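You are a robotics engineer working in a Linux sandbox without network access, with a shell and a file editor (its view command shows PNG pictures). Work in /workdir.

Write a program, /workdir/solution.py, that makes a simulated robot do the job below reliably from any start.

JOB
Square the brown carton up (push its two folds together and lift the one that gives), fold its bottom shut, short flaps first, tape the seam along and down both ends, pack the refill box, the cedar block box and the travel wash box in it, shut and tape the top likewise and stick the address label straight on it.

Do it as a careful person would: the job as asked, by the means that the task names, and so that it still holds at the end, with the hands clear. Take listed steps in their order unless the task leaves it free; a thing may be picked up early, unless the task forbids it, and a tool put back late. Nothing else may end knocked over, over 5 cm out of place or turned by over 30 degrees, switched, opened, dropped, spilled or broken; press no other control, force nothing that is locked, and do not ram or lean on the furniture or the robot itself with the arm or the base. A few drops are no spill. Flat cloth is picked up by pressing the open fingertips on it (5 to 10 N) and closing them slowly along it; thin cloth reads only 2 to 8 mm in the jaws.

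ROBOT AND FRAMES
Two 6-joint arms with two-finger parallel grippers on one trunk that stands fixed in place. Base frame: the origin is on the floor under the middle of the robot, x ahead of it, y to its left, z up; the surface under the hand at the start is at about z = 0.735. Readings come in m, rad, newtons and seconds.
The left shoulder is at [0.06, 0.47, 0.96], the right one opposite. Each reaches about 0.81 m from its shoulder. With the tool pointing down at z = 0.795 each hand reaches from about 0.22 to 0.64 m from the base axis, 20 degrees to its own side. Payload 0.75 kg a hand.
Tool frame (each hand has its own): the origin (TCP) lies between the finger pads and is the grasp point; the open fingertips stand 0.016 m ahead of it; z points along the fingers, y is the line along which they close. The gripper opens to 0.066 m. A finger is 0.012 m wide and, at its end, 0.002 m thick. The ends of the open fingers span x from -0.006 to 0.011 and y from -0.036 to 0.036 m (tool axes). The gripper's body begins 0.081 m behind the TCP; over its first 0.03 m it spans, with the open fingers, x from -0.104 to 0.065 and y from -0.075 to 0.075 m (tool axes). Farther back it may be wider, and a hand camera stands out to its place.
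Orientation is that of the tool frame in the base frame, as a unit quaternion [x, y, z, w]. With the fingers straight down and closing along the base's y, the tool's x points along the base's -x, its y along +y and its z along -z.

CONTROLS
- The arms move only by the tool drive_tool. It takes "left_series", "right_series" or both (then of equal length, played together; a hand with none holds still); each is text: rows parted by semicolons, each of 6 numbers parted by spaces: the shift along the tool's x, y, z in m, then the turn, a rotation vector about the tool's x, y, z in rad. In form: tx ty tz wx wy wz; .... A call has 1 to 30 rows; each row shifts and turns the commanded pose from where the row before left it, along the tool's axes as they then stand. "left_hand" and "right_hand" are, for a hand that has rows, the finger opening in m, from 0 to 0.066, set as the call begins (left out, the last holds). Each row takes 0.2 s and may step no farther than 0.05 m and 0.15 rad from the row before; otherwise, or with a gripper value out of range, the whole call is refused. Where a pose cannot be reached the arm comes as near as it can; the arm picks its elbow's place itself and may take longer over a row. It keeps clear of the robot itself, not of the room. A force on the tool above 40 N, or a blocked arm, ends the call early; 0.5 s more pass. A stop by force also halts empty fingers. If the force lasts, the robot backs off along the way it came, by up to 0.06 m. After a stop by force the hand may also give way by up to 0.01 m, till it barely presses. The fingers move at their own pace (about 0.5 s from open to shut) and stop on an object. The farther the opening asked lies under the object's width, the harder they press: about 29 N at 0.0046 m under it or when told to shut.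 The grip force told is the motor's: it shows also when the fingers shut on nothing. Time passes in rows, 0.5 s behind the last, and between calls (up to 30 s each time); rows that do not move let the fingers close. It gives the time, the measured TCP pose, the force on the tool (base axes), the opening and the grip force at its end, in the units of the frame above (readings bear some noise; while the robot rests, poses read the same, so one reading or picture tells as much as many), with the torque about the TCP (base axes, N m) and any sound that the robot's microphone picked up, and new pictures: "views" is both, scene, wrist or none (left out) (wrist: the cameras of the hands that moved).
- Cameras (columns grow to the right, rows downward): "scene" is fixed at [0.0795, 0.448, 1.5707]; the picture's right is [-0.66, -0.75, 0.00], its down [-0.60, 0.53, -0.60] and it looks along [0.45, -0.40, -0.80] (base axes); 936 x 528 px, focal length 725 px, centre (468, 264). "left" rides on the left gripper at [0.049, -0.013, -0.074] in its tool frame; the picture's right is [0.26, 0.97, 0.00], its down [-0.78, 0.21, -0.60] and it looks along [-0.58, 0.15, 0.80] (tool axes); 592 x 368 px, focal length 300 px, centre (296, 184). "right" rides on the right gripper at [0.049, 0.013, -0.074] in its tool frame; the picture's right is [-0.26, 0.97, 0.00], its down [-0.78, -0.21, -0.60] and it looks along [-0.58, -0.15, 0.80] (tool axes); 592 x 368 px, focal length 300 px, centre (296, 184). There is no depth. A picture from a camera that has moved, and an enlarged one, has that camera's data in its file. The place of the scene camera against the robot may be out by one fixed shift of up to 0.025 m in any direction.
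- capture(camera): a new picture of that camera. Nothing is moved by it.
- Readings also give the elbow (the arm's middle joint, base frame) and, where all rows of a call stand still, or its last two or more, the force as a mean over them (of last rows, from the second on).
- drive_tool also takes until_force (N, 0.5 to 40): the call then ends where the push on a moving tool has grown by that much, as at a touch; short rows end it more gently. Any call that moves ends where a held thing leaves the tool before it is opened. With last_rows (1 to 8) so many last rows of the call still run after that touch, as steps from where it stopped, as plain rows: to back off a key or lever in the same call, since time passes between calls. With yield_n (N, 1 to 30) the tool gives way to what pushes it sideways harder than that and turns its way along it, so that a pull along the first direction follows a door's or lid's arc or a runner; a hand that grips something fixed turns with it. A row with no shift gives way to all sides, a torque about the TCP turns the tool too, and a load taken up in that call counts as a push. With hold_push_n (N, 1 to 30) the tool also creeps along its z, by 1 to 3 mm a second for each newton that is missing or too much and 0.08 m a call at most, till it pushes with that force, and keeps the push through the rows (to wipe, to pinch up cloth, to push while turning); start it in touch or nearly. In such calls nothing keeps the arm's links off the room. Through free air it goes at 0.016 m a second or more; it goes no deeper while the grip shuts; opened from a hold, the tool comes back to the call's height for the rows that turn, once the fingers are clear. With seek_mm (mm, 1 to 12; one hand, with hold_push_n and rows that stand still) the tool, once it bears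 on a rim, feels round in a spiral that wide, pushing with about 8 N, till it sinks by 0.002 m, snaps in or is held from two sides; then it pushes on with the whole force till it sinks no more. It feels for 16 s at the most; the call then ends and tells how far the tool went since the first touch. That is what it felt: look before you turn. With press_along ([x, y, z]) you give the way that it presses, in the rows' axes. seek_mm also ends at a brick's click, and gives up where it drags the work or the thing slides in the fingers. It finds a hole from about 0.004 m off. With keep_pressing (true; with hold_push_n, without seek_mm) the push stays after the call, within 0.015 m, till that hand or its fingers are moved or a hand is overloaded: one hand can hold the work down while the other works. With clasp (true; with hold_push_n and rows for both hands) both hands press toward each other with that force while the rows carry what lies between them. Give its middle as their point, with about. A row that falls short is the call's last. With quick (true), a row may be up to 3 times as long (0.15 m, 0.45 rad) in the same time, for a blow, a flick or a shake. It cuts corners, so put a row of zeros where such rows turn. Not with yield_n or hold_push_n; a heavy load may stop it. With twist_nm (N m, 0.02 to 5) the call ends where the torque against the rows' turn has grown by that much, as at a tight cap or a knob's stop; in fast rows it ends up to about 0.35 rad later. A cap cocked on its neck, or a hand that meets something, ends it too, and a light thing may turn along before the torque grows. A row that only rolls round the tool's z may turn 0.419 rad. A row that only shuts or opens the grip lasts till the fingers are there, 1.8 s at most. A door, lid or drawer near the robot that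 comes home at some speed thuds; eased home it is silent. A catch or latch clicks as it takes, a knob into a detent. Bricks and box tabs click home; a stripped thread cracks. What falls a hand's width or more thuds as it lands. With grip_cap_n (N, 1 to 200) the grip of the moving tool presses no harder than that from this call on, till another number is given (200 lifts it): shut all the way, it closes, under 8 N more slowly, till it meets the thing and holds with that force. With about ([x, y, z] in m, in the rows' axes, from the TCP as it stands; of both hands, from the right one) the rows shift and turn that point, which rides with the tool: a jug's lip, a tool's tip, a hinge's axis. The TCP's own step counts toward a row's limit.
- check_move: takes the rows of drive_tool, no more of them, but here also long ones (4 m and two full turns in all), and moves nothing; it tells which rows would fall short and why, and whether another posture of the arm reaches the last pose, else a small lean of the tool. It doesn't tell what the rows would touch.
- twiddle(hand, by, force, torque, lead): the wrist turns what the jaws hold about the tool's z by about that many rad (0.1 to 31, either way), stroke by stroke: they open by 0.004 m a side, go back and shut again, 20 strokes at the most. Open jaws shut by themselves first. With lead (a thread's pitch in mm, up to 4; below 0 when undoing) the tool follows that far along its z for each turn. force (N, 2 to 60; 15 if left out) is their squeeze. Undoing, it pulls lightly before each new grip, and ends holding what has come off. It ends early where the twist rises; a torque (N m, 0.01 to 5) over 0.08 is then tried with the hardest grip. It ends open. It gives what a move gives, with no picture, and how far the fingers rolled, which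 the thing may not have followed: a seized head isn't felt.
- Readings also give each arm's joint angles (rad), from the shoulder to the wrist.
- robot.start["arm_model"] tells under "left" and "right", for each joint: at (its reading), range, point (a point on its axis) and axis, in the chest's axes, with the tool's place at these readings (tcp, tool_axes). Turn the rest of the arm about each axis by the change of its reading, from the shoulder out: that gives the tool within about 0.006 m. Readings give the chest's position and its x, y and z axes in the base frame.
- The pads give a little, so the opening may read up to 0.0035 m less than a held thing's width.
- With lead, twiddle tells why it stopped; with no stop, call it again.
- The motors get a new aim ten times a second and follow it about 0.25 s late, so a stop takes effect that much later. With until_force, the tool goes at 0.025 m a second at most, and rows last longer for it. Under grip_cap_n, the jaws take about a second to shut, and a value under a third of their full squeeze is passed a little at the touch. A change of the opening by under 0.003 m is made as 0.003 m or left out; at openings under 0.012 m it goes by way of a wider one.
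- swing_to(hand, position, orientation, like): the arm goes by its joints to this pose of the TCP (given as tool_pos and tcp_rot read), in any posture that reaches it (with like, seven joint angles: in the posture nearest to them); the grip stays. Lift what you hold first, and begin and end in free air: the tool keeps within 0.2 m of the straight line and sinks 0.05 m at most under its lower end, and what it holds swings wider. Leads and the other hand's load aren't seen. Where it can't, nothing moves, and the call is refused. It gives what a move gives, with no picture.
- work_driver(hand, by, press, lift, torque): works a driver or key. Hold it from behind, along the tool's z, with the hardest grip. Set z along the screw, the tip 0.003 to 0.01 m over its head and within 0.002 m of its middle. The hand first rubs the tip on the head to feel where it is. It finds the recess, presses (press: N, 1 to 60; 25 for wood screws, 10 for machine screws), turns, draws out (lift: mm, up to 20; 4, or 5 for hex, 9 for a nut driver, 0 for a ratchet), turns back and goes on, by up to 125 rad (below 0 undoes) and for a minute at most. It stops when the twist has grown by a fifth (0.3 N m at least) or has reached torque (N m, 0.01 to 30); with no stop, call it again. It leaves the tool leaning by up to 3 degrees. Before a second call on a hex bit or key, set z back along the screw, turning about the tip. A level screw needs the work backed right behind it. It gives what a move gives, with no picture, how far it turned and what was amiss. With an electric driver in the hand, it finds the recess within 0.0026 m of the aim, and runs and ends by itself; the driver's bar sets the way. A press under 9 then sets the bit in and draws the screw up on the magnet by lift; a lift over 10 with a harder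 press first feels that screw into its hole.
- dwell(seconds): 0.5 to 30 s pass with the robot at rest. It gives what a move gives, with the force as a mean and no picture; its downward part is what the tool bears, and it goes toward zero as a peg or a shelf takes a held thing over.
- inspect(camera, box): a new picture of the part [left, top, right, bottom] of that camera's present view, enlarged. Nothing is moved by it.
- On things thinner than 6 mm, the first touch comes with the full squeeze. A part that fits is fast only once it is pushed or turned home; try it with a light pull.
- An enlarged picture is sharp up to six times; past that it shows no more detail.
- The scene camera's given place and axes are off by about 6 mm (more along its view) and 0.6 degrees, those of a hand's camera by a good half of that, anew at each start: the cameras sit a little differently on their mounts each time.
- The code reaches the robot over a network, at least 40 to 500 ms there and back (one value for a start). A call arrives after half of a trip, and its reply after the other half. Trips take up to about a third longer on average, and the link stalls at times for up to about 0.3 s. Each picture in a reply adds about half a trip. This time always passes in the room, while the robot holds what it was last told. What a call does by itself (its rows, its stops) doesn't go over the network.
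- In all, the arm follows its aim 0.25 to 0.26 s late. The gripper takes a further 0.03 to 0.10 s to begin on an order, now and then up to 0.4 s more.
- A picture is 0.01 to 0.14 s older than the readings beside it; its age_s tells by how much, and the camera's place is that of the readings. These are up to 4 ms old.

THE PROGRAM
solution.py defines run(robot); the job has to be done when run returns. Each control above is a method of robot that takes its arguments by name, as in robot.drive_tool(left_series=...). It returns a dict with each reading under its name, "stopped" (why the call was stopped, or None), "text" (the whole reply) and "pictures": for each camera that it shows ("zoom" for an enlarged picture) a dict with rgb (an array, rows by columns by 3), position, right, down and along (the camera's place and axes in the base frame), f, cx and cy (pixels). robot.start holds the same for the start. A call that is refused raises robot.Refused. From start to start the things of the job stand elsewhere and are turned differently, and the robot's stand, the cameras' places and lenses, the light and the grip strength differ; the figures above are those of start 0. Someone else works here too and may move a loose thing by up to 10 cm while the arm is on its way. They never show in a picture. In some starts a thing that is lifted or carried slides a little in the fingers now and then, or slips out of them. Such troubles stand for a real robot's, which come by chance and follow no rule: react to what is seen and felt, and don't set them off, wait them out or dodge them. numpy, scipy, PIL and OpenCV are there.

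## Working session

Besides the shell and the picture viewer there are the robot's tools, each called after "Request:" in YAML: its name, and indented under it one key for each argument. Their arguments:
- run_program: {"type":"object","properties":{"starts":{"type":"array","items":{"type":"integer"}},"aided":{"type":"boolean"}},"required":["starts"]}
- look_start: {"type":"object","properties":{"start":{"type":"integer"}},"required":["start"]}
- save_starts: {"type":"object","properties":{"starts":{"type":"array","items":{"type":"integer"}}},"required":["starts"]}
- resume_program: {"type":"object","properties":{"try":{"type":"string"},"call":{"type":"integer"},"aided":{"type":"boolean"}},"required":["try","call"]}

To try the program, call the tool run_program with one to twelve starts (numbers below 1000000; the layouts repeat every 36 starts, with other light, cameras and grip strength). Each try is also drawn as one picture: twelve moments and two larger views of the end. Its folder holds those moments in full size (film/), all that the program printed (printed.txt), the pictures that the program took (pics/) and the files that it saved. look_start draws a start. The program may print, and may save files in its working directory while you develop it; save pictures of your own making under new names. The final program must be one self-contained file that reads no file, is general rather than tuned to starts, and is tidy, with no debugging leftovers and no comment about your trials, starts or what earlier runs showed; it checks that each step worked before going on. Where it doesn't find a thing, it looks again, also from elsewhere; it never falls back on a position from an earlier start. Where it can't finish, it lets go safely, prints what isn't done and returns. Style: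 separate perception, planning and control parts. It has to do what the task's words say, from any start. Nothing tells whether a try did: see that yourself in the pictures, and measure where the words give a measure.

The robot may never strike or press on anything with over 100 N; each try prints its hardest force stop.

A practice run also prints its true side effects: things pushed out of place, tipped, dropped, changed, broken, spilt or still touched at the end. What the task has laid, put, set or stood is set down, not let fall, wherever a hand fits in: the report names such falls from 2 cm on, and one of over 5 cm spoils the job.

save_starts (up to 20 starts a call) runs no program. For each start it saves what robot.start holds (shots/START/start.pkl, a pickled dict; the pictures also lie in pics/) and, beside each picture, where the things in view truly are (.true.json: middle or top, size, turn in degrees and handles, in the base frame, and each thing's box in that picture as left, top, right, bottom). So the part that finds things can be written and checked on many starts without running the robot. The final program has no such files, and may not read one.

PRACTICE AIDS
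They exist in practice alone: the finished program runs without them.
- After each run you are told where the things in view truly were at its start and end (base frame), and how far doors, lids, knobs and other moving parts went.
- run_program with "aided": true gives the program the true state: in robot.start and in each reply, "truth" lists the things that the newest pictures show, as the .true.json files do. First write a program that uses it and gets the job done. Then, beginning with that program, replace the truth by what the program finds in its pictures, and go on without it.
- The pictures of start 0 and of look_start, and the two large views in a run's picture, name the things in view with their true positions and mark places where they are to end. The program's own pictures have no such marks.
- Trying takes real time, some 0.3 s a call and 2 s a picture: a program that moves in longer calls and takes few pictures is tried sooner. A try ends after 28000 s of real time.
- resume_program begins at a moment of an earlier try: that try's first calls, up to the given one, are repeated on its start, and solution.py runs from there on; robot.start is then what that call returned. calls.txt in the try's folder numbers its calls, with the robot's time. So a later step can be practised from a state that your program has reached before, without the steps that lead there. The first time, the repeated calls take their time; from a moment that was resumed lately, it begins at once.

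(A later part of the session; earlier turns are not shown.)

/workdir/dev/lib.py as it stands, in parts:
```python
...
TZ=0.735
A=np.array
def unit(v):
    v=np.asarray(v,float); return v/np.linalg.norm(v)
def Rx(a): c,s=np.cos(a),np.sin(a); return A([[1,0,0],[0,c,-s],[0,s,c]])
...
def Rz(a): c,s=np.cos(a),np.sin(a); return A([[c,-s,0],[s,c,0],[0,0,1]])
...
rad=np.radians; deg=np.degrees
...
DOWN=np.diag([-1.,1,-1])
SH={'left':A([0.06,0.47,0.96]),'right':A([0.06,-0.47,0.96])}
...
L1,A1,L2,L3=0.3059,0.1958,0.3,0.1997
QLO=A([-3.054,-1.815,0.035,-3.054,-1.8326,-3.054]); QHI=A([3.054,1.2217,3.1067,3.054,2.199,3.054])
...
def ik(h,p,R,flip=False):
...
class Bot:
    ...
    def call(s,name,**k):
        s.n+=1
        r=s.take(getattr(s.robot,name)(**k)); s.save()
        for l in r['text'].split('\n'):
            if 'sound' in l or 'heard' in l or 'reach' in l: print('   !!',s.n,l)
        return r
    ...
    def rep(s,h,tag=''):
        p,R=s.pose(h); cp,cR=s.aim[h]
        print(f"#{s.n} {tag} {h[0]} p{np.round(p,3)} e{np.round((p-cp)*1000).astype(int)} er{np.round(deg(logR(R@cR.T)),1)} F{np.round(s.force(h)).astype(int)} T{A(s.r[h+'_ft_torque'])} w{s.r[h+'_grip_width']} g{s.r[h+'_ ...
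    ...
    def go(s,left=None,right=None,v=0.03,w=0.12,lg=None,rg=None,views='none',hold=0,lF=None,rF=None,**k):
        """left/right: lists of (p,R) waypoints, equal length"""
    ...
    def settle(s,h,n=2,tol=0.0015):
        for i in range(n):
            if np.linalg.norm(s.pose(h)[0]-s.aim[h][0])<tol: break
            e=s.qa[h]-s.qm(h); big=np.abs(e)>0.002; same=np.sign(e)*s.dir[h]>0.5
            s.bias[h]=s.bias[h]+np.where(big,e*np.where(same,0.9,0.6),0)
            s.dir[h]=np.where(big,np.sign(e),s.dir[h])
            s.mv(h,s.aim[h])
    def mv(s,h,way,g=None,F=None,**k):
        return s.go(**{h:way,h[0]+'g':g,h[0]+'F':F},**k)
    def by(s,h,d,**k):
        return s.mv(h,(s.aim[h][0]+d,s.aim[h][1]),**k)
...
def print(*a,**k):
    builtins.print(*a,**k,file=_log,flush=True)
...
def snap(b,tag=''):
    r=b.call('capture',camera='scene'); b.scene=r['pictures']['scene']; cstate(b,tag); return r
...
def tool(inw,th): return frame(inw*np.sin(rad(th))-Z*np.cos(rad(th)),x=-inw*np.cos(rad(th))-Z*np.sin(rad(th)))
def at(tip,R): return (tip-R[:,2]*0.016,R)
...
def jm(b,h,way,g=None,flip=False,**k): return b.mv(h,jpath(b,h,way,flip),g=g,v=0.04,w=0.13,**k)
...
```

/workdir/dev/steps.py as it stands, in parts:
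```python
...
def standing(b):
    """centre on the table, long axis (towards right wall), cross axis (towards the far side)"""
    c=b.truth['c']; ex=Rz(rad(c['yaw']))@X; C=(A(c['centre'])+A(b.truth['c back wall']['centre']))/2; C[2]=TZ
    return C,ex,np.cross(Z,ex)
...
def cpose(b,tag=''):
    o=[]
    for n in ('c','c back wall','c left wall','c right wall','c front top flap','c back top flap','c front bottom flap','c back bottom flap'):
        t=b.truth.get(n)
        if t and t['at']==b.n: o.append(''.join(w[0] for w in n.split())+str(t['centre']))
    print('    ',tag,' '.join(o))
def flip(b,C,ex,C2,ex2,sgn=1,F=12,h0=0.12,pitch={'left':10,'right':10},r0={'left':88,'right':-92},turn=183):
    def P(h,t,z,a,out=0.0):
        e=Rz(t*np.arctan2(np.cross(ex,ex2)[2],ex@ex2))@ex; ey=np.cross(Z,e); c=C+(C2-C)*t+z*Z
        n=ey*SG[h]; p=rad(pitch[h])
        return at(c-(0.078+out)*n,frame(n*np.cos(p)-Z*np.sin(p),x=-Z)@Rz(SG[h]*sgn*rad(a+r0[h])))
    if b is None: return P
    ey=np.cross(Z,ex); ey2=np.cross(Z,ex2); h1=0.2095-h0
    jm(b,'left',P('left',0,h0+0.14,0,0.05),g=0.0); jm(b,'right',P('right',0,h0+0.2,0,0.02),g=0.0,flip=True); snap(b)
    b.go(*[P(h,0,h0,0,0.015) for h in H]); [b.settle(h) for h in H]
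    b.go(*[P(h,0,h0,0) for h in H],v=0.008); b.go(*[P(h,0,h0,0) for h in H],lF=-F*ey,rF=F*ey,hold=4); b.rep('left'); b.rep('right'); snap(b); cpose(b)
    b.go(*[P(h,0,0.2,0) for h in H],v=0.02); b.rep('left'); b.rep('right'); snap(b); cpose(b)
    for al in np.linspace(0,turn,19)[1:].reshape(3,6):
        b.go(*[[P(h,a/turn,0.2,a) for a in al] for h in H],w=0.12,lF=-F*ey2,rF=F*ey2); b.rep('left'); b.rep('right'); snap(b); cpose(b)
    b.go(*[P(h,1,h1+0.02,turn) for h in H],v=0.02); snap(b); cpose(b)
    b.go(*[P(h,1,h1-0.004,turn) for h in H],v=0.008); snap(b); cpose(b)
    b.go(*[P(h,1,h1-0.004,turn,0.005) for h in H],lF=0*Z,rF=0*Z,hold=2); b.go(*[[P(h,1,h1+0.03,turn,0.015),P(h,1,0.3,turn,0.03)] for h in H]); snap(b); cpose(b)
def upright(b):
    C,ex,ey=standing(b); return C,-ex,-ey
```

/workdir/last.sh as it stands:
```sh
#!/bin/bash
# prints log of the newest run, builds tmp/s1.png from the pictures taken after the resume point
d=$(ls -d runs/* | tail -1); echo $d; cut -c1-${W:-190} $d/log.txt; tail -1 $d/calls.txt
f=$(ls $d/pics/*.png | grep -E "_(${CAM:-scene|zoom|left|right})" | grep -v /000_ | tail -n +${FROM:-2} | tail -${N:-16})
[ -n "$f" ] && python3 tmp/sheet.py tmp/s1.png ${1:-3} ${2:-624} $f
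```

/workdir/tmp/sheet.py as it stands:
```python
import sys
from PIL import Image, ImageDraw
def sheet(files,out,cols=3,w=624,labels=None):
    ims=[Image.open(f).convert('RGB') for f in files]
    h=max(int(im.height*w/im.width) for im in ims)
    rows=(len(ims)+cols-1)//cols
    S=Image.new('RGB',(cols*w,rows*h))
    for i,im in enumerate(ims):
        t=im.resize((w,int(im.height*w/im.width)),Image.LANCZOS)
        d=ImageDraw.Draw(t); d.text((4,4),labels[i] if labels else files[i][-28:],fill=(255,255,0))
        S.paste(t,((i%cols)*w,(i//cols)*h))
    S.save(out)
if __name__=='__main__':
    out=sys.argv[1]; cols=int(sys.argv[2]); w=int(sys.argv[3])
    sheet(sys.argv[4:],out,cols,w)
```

```bash
cd /workdir; W=400 ./last.sh 2>/dev/null
```

```text
runs/065_start26
0.1 -0.1 right hand would fall short: row 10, 11, 12, 13, 14, 15, 16, 17 (row 10: the arm would meet the robot's body; short by 0.006 m and 0.0 rad; no clear posture reaches the last pose from here)
0.1 -0.25 right hand would fall short: row 9, 10, 11, 12, 13, 14, 15, 16, 17 (row 9: the arm would meet the robot's body; short by 0.004 m and 0.0 rad; no clear posture reaches the last pose from here)
0.05 0.8 right hand would fall short: row 15, 16, 17, 18, 19, 20, 21, 22, 23, 24, 25 (row 15: the arm would meet the robot's body; short by 0.007 m and 0.0 rad; no clear posture reaches the last pose from here)
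0.05 0.76 right hand would fall short: row 13, 14, 15, 16, 17, 18, 19, 20, 21, 22, 23, 24, 25 (row 13: the arm would meet the robot's body; short by 0.008 m and 0.0 rad; no clear posture reaches the last pose from here)
-0.1 0.8 right hand would fall short: row 14, 15, 16, 17, 18, 19, 20, 21, 22, 23, 24, 25 (row 14: the arm would meet the robot's body; short by 0.003 m and 0.0 rad; no clear posture reaches the last pose from here)
-0.1 0.76 right hand would fall short: row 12, 13, 14, 15, 16, 17, 18, 19, 20, 21, 22, 23, 24, 25 (row 12: the arm would meet the robot's body; short by 0.004 m and 0.0 rad; no clear posture reaches the last pose from here)
-0.25 0.8 right hand would fall short: row 14, 15, 16, 17, 18, 19, 20, 21, 22, 23, 24, 25 (row 14: the arm would meet the robot's body; short by 0.004 m and 0.0 rad; no clear posture reaches the last pose from here)
-0.25 0.76 right hand would fall short: row 7, 8, 9, 10, 11, 12, 13, 14, 15, 16, 17, 18, 19, 20, 21, 22, 23, 24, 25 (row 7: the arm would meet the robot's body; short by 0.006 m and 0.0 rad; no clear posture reaches the last pose from here)
280 384.7 s check_move
```

```bash
cd /workdir
python3 - <<'E'
s=open('dev/steps.py').read()
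s=s.replace("    b.go(*[P(h,1,h1-0.004,turn) for h in H],v=0.008); snap(b); cpose(b)\n    b.go(*[P(h,1,h1-0.004,turn,0.005) for h in H]","    b.go(*[P(h,1,h1-0.014,turn) for h in H],v=0.008,lF=-6*ey2,rF=6*ey2); snap(b); cpose(b)\n    b.go(*[P(h,1,h1-0.012,turn,0.005) for h in H]")
s=s.replace("lF=-F*ey2,rF=F*ey2); b.rep('left'); b.rep('right'); snap(b); cpose(b)","lF=-F*ey2,rF=F*ey2)")
s=s.replace("b.rep('left'); b.rep('right'); snap(b); cpose(b)","pass")
s+='''
def ok(h,p,R,m=0.012):
    if np.linalg.norm(p-R[:,2]*L3-SH[h])>0.605-m: return False
    q=ik(h,p,R); return q is not None and (q>QLO+0.1).all() and (q<QHI-0.1).all() and q[4]>0.25
def box_grasp(c,a,th,ph,off):
    R=tool(a,th)@Rx(rad(ph)); p=A([c[0],c[1],TZ+0.011+0.03*abs(np.sin(rad(ph)))])-off*a
    return (p-R[:,2]*0.016*0.5+Z*0.008*np.cos(rad(th)),R)
def grab(b,h,name,th0,off):
    t=b.truth[name]; c=A(t['centre']); best=None
    for sg in (1,-1):
        a=sg*Rz(rad(t['yaw']))@X
        for th in np.r_[th0,-15:51:5]:
            for ph in range(-20,21,5):
                p,R=box_grasp(c,a,th,ph,off); cost=abs(th-th0)+2*abs(ph)
                if ok(h,p,R) and ok(h,p+0.07*Z,R,0.004):
                    cost+=abs(ik(h,p,R)[5])
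                    if best is None or cost<best[0]: best=(cost,th,ph,p,R)
    _,th,ph,p,R=best; print('grab',name,th,ph)
    jm(b,h,(p+0.07*Z,R),g=0.066); b.settle(h); b.mv(h,(p,R),v=0.02); b.settle(h); b.mv(h,(p,R),g=0,hold=4); b.rep(h)
    b.mv(h,(p+0.07*Z,R),v=0.02); return th,ph
def boxes(b,C,ex):
    ey=np.cross(Z,ex)
    for n in ('refill box','cedar block box','travel wash box'):
        t=b.truth[n]; d=A(t['centre'])-C
        if t['at']==b.n: print('    ',n,np.round([d@ex,d@ey,d[2]],3),t['yaw']-round(deg(np.arctan2(ex[1],ex[0]))),t['tilt'])
def insert(b,h,th,sr,zfloor,w,psi=-31,th_in=14):
    C,ex,ey=upright(b)
    def P(ps,th,s,z):
        R=tool(Rz(rad(ps))@ex,th); return (C+s*ex+z*Z+R[:,2]*0.091,R)   # z: height of the rail's middle
    sg=np.sign(psi); zr=lambda tipz,th: tipz+0.107*np.cos(rad(th))
    jm(b,h,[(lambda p,R:(p-0.08*ex+0.12*ey,R))(*P(45*sg,32,-0.02,0.35)),P(45*sg,32,-0.035,0.35)])
    b.mv(h,P(43*sg,th_in,-0.02,0.245)); b.settle(h); b.call('capture',camera=h)
    r=b.mv(h,P(43*sg,th_in,-0.02,0.205),v=0.01,until_force=10); b.rep(h,'rail')
    if r['stopped']: return False
    b.mv(h,P(psi+sg*-1,th_in,-0.02,0.205))
    r=b.mv(h,P(psi,th_in,-0.02,max(0.15,zr(zfloor+0.03,th_in))),v=0.01,until_force=10); b.rep(h,'d405')
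    if r['stopped']: return False
    b.mv(h,P(psi,th,sr,zr(zfloor+0.025,th)),v=0.01,w=0.06); b.call('capture',camera=h)
    r=b.mv(h,P(psi,th,sr,zr(zfloor+0.008,th)),v=0.005); b.rep(h,'down'); snap(b); boxes(b,C,ex)
    b.mv(h,b.aim[h],g=w+0.012,hold=2)
    b.mv(h,[P(psi,th,sr,zr(zfloor+0.055,th)),P(psi,th_in,-0.02,0.22),P(psi,32,-0.035,0.33)],v=0.015)
    b.by(h,0.2*Y-0.05*X); snap(b); boxes(b,*upright(b)[:2]); return True
'''
open('dev/steps.py','w').write(s)
E
cat > solution.py <<'E'
import sys; sys.path.insert(0,'/workdir/dev')
from lib import *
from steps import *
def run(robot):
    b=Bot(robot,('054_start26',243)); h='left'
    C,ex,ey=standing(b)
    b.by('right',0.14*Z-0.05*Y)
    flip(b,C,ex,A([0.35,-0.005,TZ]),ex)
    b.by('right',0.05*Z-0.05*Y); jm(b,'right',(A([0.3,-0.45,1.05]),DOWN))
    jm(b,h,(A([0.4,0.3,1.05]),DOWN)); snap(b)
    if b.truth['c']['yaw']<0: b.truth['c']['yaw']+=180
    print(b.n)
    grab(b,h,'refill box',-5,-0.03); b.by(h,0.2*Z); insert(b,h,-5,-0.015,0.009,0.046)
E
python3 dev/dry.py 054_start26 243 2>&1 | tail -1
```

```text
ValueError: jm left [ 0.3745 -0.1566  1.0078] None
```

```bash
cd /workdir; cat > solution.py <<'E'
import sys; sys.path.insert(0,'/workdir/dev')
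from lib import *
from steps import *
def run(robot):
    b=Bot(robot,('054_start26',243)); h='left'
    C,ex,ey=standing(b)
    b.by('right',0.14*Z-0.05*Y)
    flip(b,C,ex,A([0.35,-0.005,TZ]),ex)
    b.by('right',0.05*Z-0.05*Y); jm(b,'right',(A([0.3,-0.45,1.05]),DOWN))
    jm(b,h,(A([0.4,0.3,1.05]),DOWN)); snap(b)
E
python3 dev/dry.py 054_start26 243 2>&1 | tail -1
```

```text
dry ok
```

Request:
resume_program:
  try: "054_start26"
  call: 243
  aided: true

```text
start 26: the program ran to its end; ended at 388 s after 26 calls; force stops 0; side effects: none; picture: runs/066_start26/film.png
truly, at the start (base frame, m): brown carton middle [0.435, 0.12, 0.737], turned -90.0 degrees; refill box middle [0.344, 0.383, 0.755], turned -164.0 degrees; brown carton inside top [0.375, 0.12, 0.813], turned -90.0 degrees; cedar block box middle [0.652, 0.31, 0.75], turned 152.0 degrees; travel wash box middle [0.649, 0.154, 0.752], turned -96.0 degrees; address label middle [0.565, -0.275, 0.81], turned -90.0 degrees; brown carton back bottom flap middle [0.331, -0.03, 0.746], turned to 0.0 degrees (shut 90.0, open 0.0); brown carton back wall middle [0.435, -0.03, 0.746], turned to 178.0 degrees (shut 90.0, open 0.0); brown carton front bottom flap middle [0.331, 0.12, 0.737], turned to 0.0 degrees (shut 90.0, open 0.0); brown carton left bottom flap middle [0.335, 0.155, 0.743], turned to 0.0 degrees (shut 90.0, open 0.0); brown carton back top flap middle [0.539, -0.03, 0.746], turned to 0.0 degrees (shut 90.0, open 0.0); brown carton left wall middle [0.435, 0.155, 0.743], turned to 2.0 degrees (shut 90.0, open 0.0); red tape gun middle [0.383, -0.316, 0.764], turned -70.0 degrees; brown carton left top flap middle [0.535, 0.155, 0.743], turned to 0.0 degrees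 (shut 90.0, open 0.0); brown carton front top flap middle [0.539, 0.12, 0.737], turned to 0.0 degrees (shut 90.0, open 0.0); label feeder middle [0.591, -0.275, 0.772], turned -90.0 degrees
truly, at the end (base frame, m): brown carton middle [0.303, -0.07, 0.802], turned 148.0 degrees; refill box middle [0.344, 0.383, 0.755], turned -164.0 degrees; brown carton inside top [0.345, -0.004, 0.744], turned 148.0 degrees; cedar block box middle [0.652, 0.31, 0.75], turned 152.0 degrees; travel wash box middle [0.649, 0.154, 0.752], turned -96.0 degrees; address label middle [0.565, -0.275, 0.81], turned -90.0 degrees; brown carton back top flap middle [0.38, 0.062, 0.908], turned to 0.8 degrees (shut 90.0, open 0.0); red tape gun middle [0.377, -0.341, 0.764], turned -69.0 degrees; brown carton right top flap middle [0.247, 0.056, 0.903], turned to -0.0 degrees (shut 90.0, open 0.0); brown carton back wall middle [0.38, 0.063, 0.804], turned to 92.5 degrees (shut 90.0, open 0.0); brown carton right wall middle [0.248, 0.057, 0.803], turned to 87.5 degrees (shut 90.0, open 0.0); brown carton left top flap middle [0.436, -0.064, 0.903], turned to 0.0 degrees (shut 90.0, open 0.0); brown carton front top flap middle [0.303, -0.07, 0.906], turned to 1.3 degrees (shut 90.0, open 0.0); brown carton back bottom flap middle [0.36, 0.032, 0.738], turned to 89.4 degrees (shut 90.0, open 0.0); brown carton right bottom flap middle [0.281, 0.038, 0.741], turned to 89.9 degrees (shut 90.0, open 0.0); label feeder middle [0.591, -0.275, 0.772], turned -90.0 degrees
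truly, parts that move: brown carton back bottom flap turns from 90 (shut) to 0 (open) degrees: 0 at the start, 0 to 89.4 on the way, 89.4 at the end; brown carton back wall turns from 90 (shut) to 0 (open) degrees: 178 at the start, 92.5 to 178 on the way, 92.5 at the end; brown carton front bottom flap turns from 90 (shut) to 0 (open) degrees: 0 at the start, 0 to 90.2 on the way, 90.2 at the end; brown carton left bottom flap turns from 90 (shut) to 0 (open) degrees: 0 at the start, 0 to 91.9 on the way, 89.9 at the end; brown carton back top flap turns from 90 (shut) to 0 (open) degrees: 0 at the start, 0 to 1.9 on the way, 0.8 at the end; brown carton left wall turns from 90 (shut) to 0 (open) degrees: 2 at the start, 2 to 87.5 on the way, 87.5 at the end; brown carton left top flap turns from 90 (shut) to 0 (open) degrees: 0 at the start, 0 to 0 on the way, 0 at the end; brown carton front top flap turns from 90 (shut) to 0 (open) degrees: 0 at the start, 0 to 1.4 on the way, 1.3 at the end
```

```bash
cd /workdir; W=130 ./last.sh 2>/dev/null; n=$(tail -1 runs/066*/calls.txt | cut -d' ' -f1); cat > solution.py <<E
import sys; sys.path.insert(0,'/workdir/dev')
from lib import *
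from steps import *
def run(robot):
    b=Bot(robot,('066_start26',$n)); h='left'
    grab(b,h,'refill box',-5,-0.03); b.by(h,0.2*Z); insert(b,h,-5,-0.015,0.009,0.046)
E
python3 dev/dry.py 066_start26 $n 2>&1 | tail -1
```

```text
runs/066_start26
  #248  C[0.318, -0.115, 0.876] y-29.0 t90 bbf=89.4 btf=1.9 bw=92.5 fbf=90.2 lbf=91.9 lw=87.5 rbf=90.9 rw=87.5
  #260  C[0.303, -0.071, 0.839] y148.0 t98 bbf=89.4 btf=0.8 bw=92.6 fbf=90.2 ftf=1.3 lbf=89.9 lw=87.5 rbf=89.9 rw=87.5
      c[0.303, -0.071, 0.839] cbw[0.377, 0.062, 0.818] clw[0.435, -0.063, 0.825] crw[0.245, 0.054, 0.832] cftf[0.314, -0.059, 0.94
  #262  C[0.303, -0.07, 0.808] y147.0 t92 bbf=89.4 btf=0.8 bw=92.5 fbf=90.2 ftf=1.3 lbf=89.9 lw=87.5 rbf=89.9 rw=87.5
      c[0.303, -0.07, 0.808] cbw[0.382, 0.062, 0.802] clw[0.436, -0.065, 0.805] crw[0.249, 0.058, 0.805] cftf[0.306, -0.066, 0.912
  #265  C[0.303, -0.07, 0.802] y148.0 t89 bbf=89.4 btf=0.8 bw=92.5 fbf=90.2 ftf=1.3 lw=87.5 rbf=89.9 rw=87.5
      c[0.303, -0.07, 0.802] cbw[0.38, 0.063, 0.804] clw[0.436, -0.063, 0.803] crw[0.248, 0.057, 0.803] cftf[0.303, -0.07, 0.906] 
  #269  C[0.303, -0.07, 0.802] y148.0 t89 bbf=89.4 btf=0.8 bw=92.5 ftf=1.3 rbf=89.9 rw=87.5
269 387.5 s capture
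dry ok
```

Request:
resume_program:
  try: "066_start26"
  call: 269
  aided: true

```text
start 26: the program ran to its end; ended at 416 s after 16 calls; force stops 0; side effects: parcel refills is still touched; parcel front top is still touched; picture: runs/067_start26/film.png
truly, at the start (base frame, m): brown carton middle [0.435, 0.12, 0.737], turned -90.0 degrees; refill box middle [0.344, 0.383, 0.755], turned -164.0 degrees; brown carton inside top [0.375, 0.12, 0.813], turned -90.0 degrees; cedar block box middle [0.652, 0.31, 0.75], turned 152.0 degrees; travel wash box middle [0.649, 0.154, 0.752], turned -96.0 degrees; address label middle [0.565, -0.275, 0.81], turned -90.0 degrees; brown carton back bottom flap middle [0.331, -0.03, 0.746], turned to 0.0 degrees (shut 90.0, open 0.0); brown carton back wall middle [0.435, -0.03, 0.746], turned to 178.0 degrees (shut 90.0, open 0.0); brown carton front bottom flap middle [0.331, 0.12, 0.737], turned to 0.0 degrees (shut 90.0, open 0.0); brown carton left bottom flap middle [0.335, 0.155, 0.743], turned to 0.0 degrees (shut 90.0, open 0.0); brown carton back top flap middle [0.539, -0.03, 0.746], turned to 0.0 degrees (shut 90.0, open 0.0); brown carton left wall middle [0.435, 0.155, 0.743], turned to 2.0 degrees (shut 90.0, open 0.0); red tape gun middle [0.383, -0.316, 0.764], turned -70.0 degrees; brown carton left top flap middle [0.535, 0.155, 0.743], turned to 0.0 degrees (shut 90.0, open 0.0); brown carton front top flap middle [0.539, 0.12, 0.737], turned to 0.0 degrees (shut 90.0, open 0.0); label feeder middle [0.591, -0.275, 0.772], turned -90.0 degrees
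truly, at the end (base frame, m): brown carton middle [0.345, -0.053, 0.802], turned -163.0 degrees; refill box middle [0.328, 0.005, 0.825], turned 118.0 degrees; cedar block box middle [0.652, 0.31, 0.75], turned 152.0 degrees; travel wash box middle [0.649, 0.154, 0.752], turned -96.0 degrees; address label middle [0.565, -0.275, 0.81], turned -90.0 degrees; brown carton front bottom flap middle [0.334, -0.016, 0.737], turned to 90.2 degrees (shut 90.0, open 0.0); brown carton front top flap middle [0.344, -0.052, 0.906], turned to 3.6 degrees (shut 90.0, open 0.0); brown carton left bottom flap middle [0.39, 0.04, 0.741], turned to 89.9 degrees (shut 90.0, open 0.0); brown carton left wall middle [0.426, 0.052, 0.803], turned to 87.5 degrees (shut 90.0, open 0.0); brown carton back bottom flap middle [0.305, 0.056, 0.737], turned to 89.4 degrees (shut 90.0, open 0.0); brown carton back wall middle [0.294, 0.092, 0.804], turned to 92.5 degrees (shut 90.0, open 0.0); brown carton right bottom flap middle [0.248, 0.0, 0.741], turned to 89.9 degrees (shut 90.0, open 0.0); brown carton right wall middle [0.212, -0.013, 0.803], turned to 87.5 degrees (shut 90.0, open 0.0); brown carton left top flap middle [0.427, 0.051, 0.903], turned to 0.0 degrees (shut 90.0, open 0.0); brown carton back top flap middle [0.294, 0.092, 0.908], turned to -1.3 degrees (shut 90.0, open 0.0); brown carton right top flap middle [0.213, -0.014, 0.903], turned to -0.0 degrees (shut 90.0, open 0.0)
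truly, parts that move: brown carton back bottom flap turns from 90 (shut) to 0 (open) degrees: 0 at the start, 0 to 89.4 on the way, 89.4 at the end; brown carton back wall turns from 90 (shut) to 0 (open) degrees: 178 at the start, 92.5 to 178 on the way, 92.5 at the end; brown carton front bottom flap turns from 90 (shut) to 0 (open) degrees: 0 at the start, 0 to 90.2 on the way, 90.2 at the end; brown carton left bottom flap turns from 90 (shut) to 0 (open) degrees: 0 at the start, 0 to 91.9 on the way, 89.9 at the end; brown carton back top flap turns from 90 (shut) to 0 (open) degrees: 0 at the start, -1.3 to 1.9 on the way, -1.3 at the end; brown carton left wall turns from 90 (shut) to 0 (open) degrees: 2 at the start, 2 to 87.5 on the way, 87.5 at the end; brown carton left top flap turns from 90 (shut) to 0 (open) degrees: 0 at the start, 0 to 0 on the way, 0 at the end; brown carton front top flap turns from 90 (shut) to 0 (open) degrees: 0 at the start, 0 to 4.1 on the way, 3.6 at the end
```

```bash
cd /workdir; W=130 N=4 ./last.sh 2 700
```

```text
runs/067_start26
grab refill box -5 0
#275  l p[0.375 0.39  0.763] e[ 1 -1  1] er[-0.1 -0.1  0. ] F[0 0 0] T[ 0.01 -0.03  0.05] w0.0441 g25 
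#283 rail l p[ 0.332 -0.02   0.862] e[ 2 -6 10] er[-1.9 -0.9 -0. ] F[-1 -2  8] T[-0.15  0.01 -0.01] w0.0441 g25 
#285 d405 l p[ 0.338 -0.017  0.823] e[0 0 0] er[-1.1 -0.5  0.6] F[0 0 2] T[-0.07 -0.03 -0.02] w0.0441 g25 STOP
285 415.8 s drive_tool
```

View /workdir/tmp/s1.png

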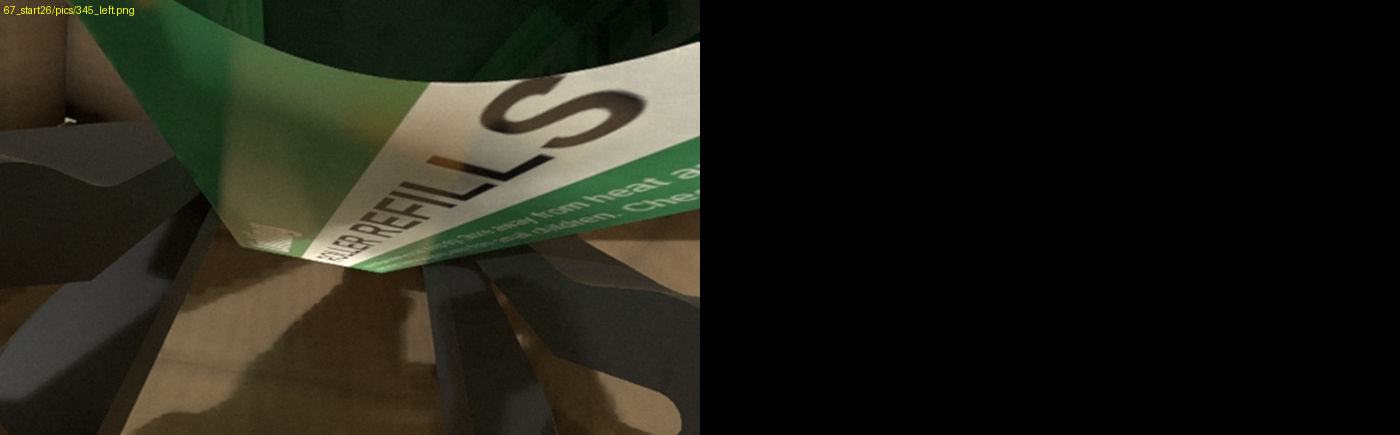

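```bash
cd /workdir; python3 - <<'E'
s=open('dev/steps.py').read()
s=s[:s.index('def insert(')]
s=s.replace("def box_grasp(c,a,th,ph,off):\n    R=tool(a,th)@Rx(rad(ph)); p=A([c[0],c[1],TZ+0.011+0.03*abs(np.sin(rad(ph)))])-off*a\n    return (p-R[:,2]*0.016*0.5+Z*0.008*np.cos(rad(th)),R)",
"def box_grasp(c,a,th,ph,off):\n    R=tool(a,th)@Rx(rad(ph)); p=A([c[0],c[1],TZ+0.014+0.012*abs(np.sin(rad(ph)))])-off*a\n    return at(p,R)")
s+='''def insert(b,h,th,sr,zfloor,w,psi=-31,th_in=12):
    C,ex,ey=upright(b)
    def P(ps,th,s,z):
        R=tool(Rz(rad(ps))@ex,th); return (C+s*ex+z*Z+R[:,2]*0.091,R)   # z: height of the rail's middle
    sg=np.sign(psi); zr=lambda tipz,th: tipz+0.107*np.cos(rad(th)); tm=max(th,th_in); sm=max(sr,-0.02)
    jm(b,h,[(lambda p,R:(p-0.04*ex+0.17*ey,R))(*P(40*sg,th_in,-0.02,0.385)),P(40*sg,th_in,-0.02,0.385)])
    b.mv(h,P(40*sg,th_in,-0.02,0.24)); b.settle(h); b.call('capture',camera=h)
    r=b.mv(h,P(40*sg,th_in,-0.02,0.197),v=0.01,until_force=8); b.rep(h,'rail')
    if r['stopped']: return False
    b.mv(h,P(psi,tm,sm,0.197),w=0.06)
    r=b.mv(h,P(psi,tm,sm,max(0.16,zr(zfloor+0.03,tm))),v=0.01,until_force=8); b.rep(h,'d405')
    if r['stopped']: return False
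    b.mv(h,P(psi,th,sr,zr(zfloor+0.03,th)),v=0.01,w=0.06)
    r=b.mv(h,P(psi,th,sr,zr(zfloor+0.012,th)),v=0.005); b.rep(h,'down'); snap(b); boxes(b,C,ex)
    b.mv(h,b.aim[h],g=w+0.012,hold=2)
    b.mv(h,[P(psi,th,sr,zr(zfloor+0.05,th)),P(psi,tm,sm,0.2),P(psi,tm,sm,0.36)],v=0.015); b.call('capture',camera=h)
    b.by(h,0.2*Y-0.05*X); snap(b); boxes(b,*upright(b)[:2]); return True
def stage(b,h,name,spot,th):
    a=unit((spot-SH[h])*[1,1,0]); p,R=box_grasp(spot,a,th,0,0)
    b.by(h,0.05*Z-0.06*unit((b.aim[h][0]-SH[h])*[1,1,0])); jm(b,h,(p+0.08*Z,R)); b.mv(h,(p,R),v=0.01); b.mv(h,(p,R),g=0.066,hold=2); b.mv(h,(p+0.12*Z,R)); snap(b); print(b.truth[name])
'''
open('dev/steps.py','w').write(s)
E
cat > solution.py <<E
import sys; sys.path.insert(0,'/workdir/dev')
from lib import *
from steps import *
def run(robot):
    b=Bot(robot,('066_start26',269)); h='left'
    grab(b,h,'refill box',-5,-0.025); b.by(h,0.2*Z)
    if not insert(b,h,-5,-0.022,0.008,0.046): return
    th,ph=grab(b,h,'travel wash box',22,0.008)
    stage(b,h,'travel wash box',A([0.46,0.33,TZ]),th)
    grab(b,h,'travel wash box',22,0.008); b.by(h,0.15*Z)
    if not insert(b,h,22,0.012,0.008,0.044): return
    grab(b,h,'cedar block box',15,0.0); b.by(h,0.1*Z-0.1*X)
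    if not insert(b,h,15,-0.028,0.048,0.05): return
E
python3 dev/dry.py 066_start26 269 2>&1 | tail -1
```

```text
dry ok
```

```bash
cd /workdir && cat solution.py
```

```text
import sys; sys.path.insert(0,'/workdir/dev')
from lib import *
from steps import *
def run(robot):
    b=Bot(robot,('066_start26',269)); h='left'
    grab(b,h,'refill box',-5,-0.025); b.by(h,0.2*Z)
    if not insert(b,h,-5,-0.022,0.008,0.046): return
    th,ph=grab(b,h,'travel wash box',22,0.008)
    stage(b,h,'travel wash box',A([0.46,0.33,TZ]),th)
    grab(b,h,'travel wash box',22,0.008); b.by(h,0.15*Z)
    if not insert(b,h,22,0.012,0.008,0.044): return
    grab(b,h,'cedar block box',15,0.0); b.by(h,0.1*Z-0.1*X)
    if not insert(b,h,15,-0.028,0.048,0.05): return
```

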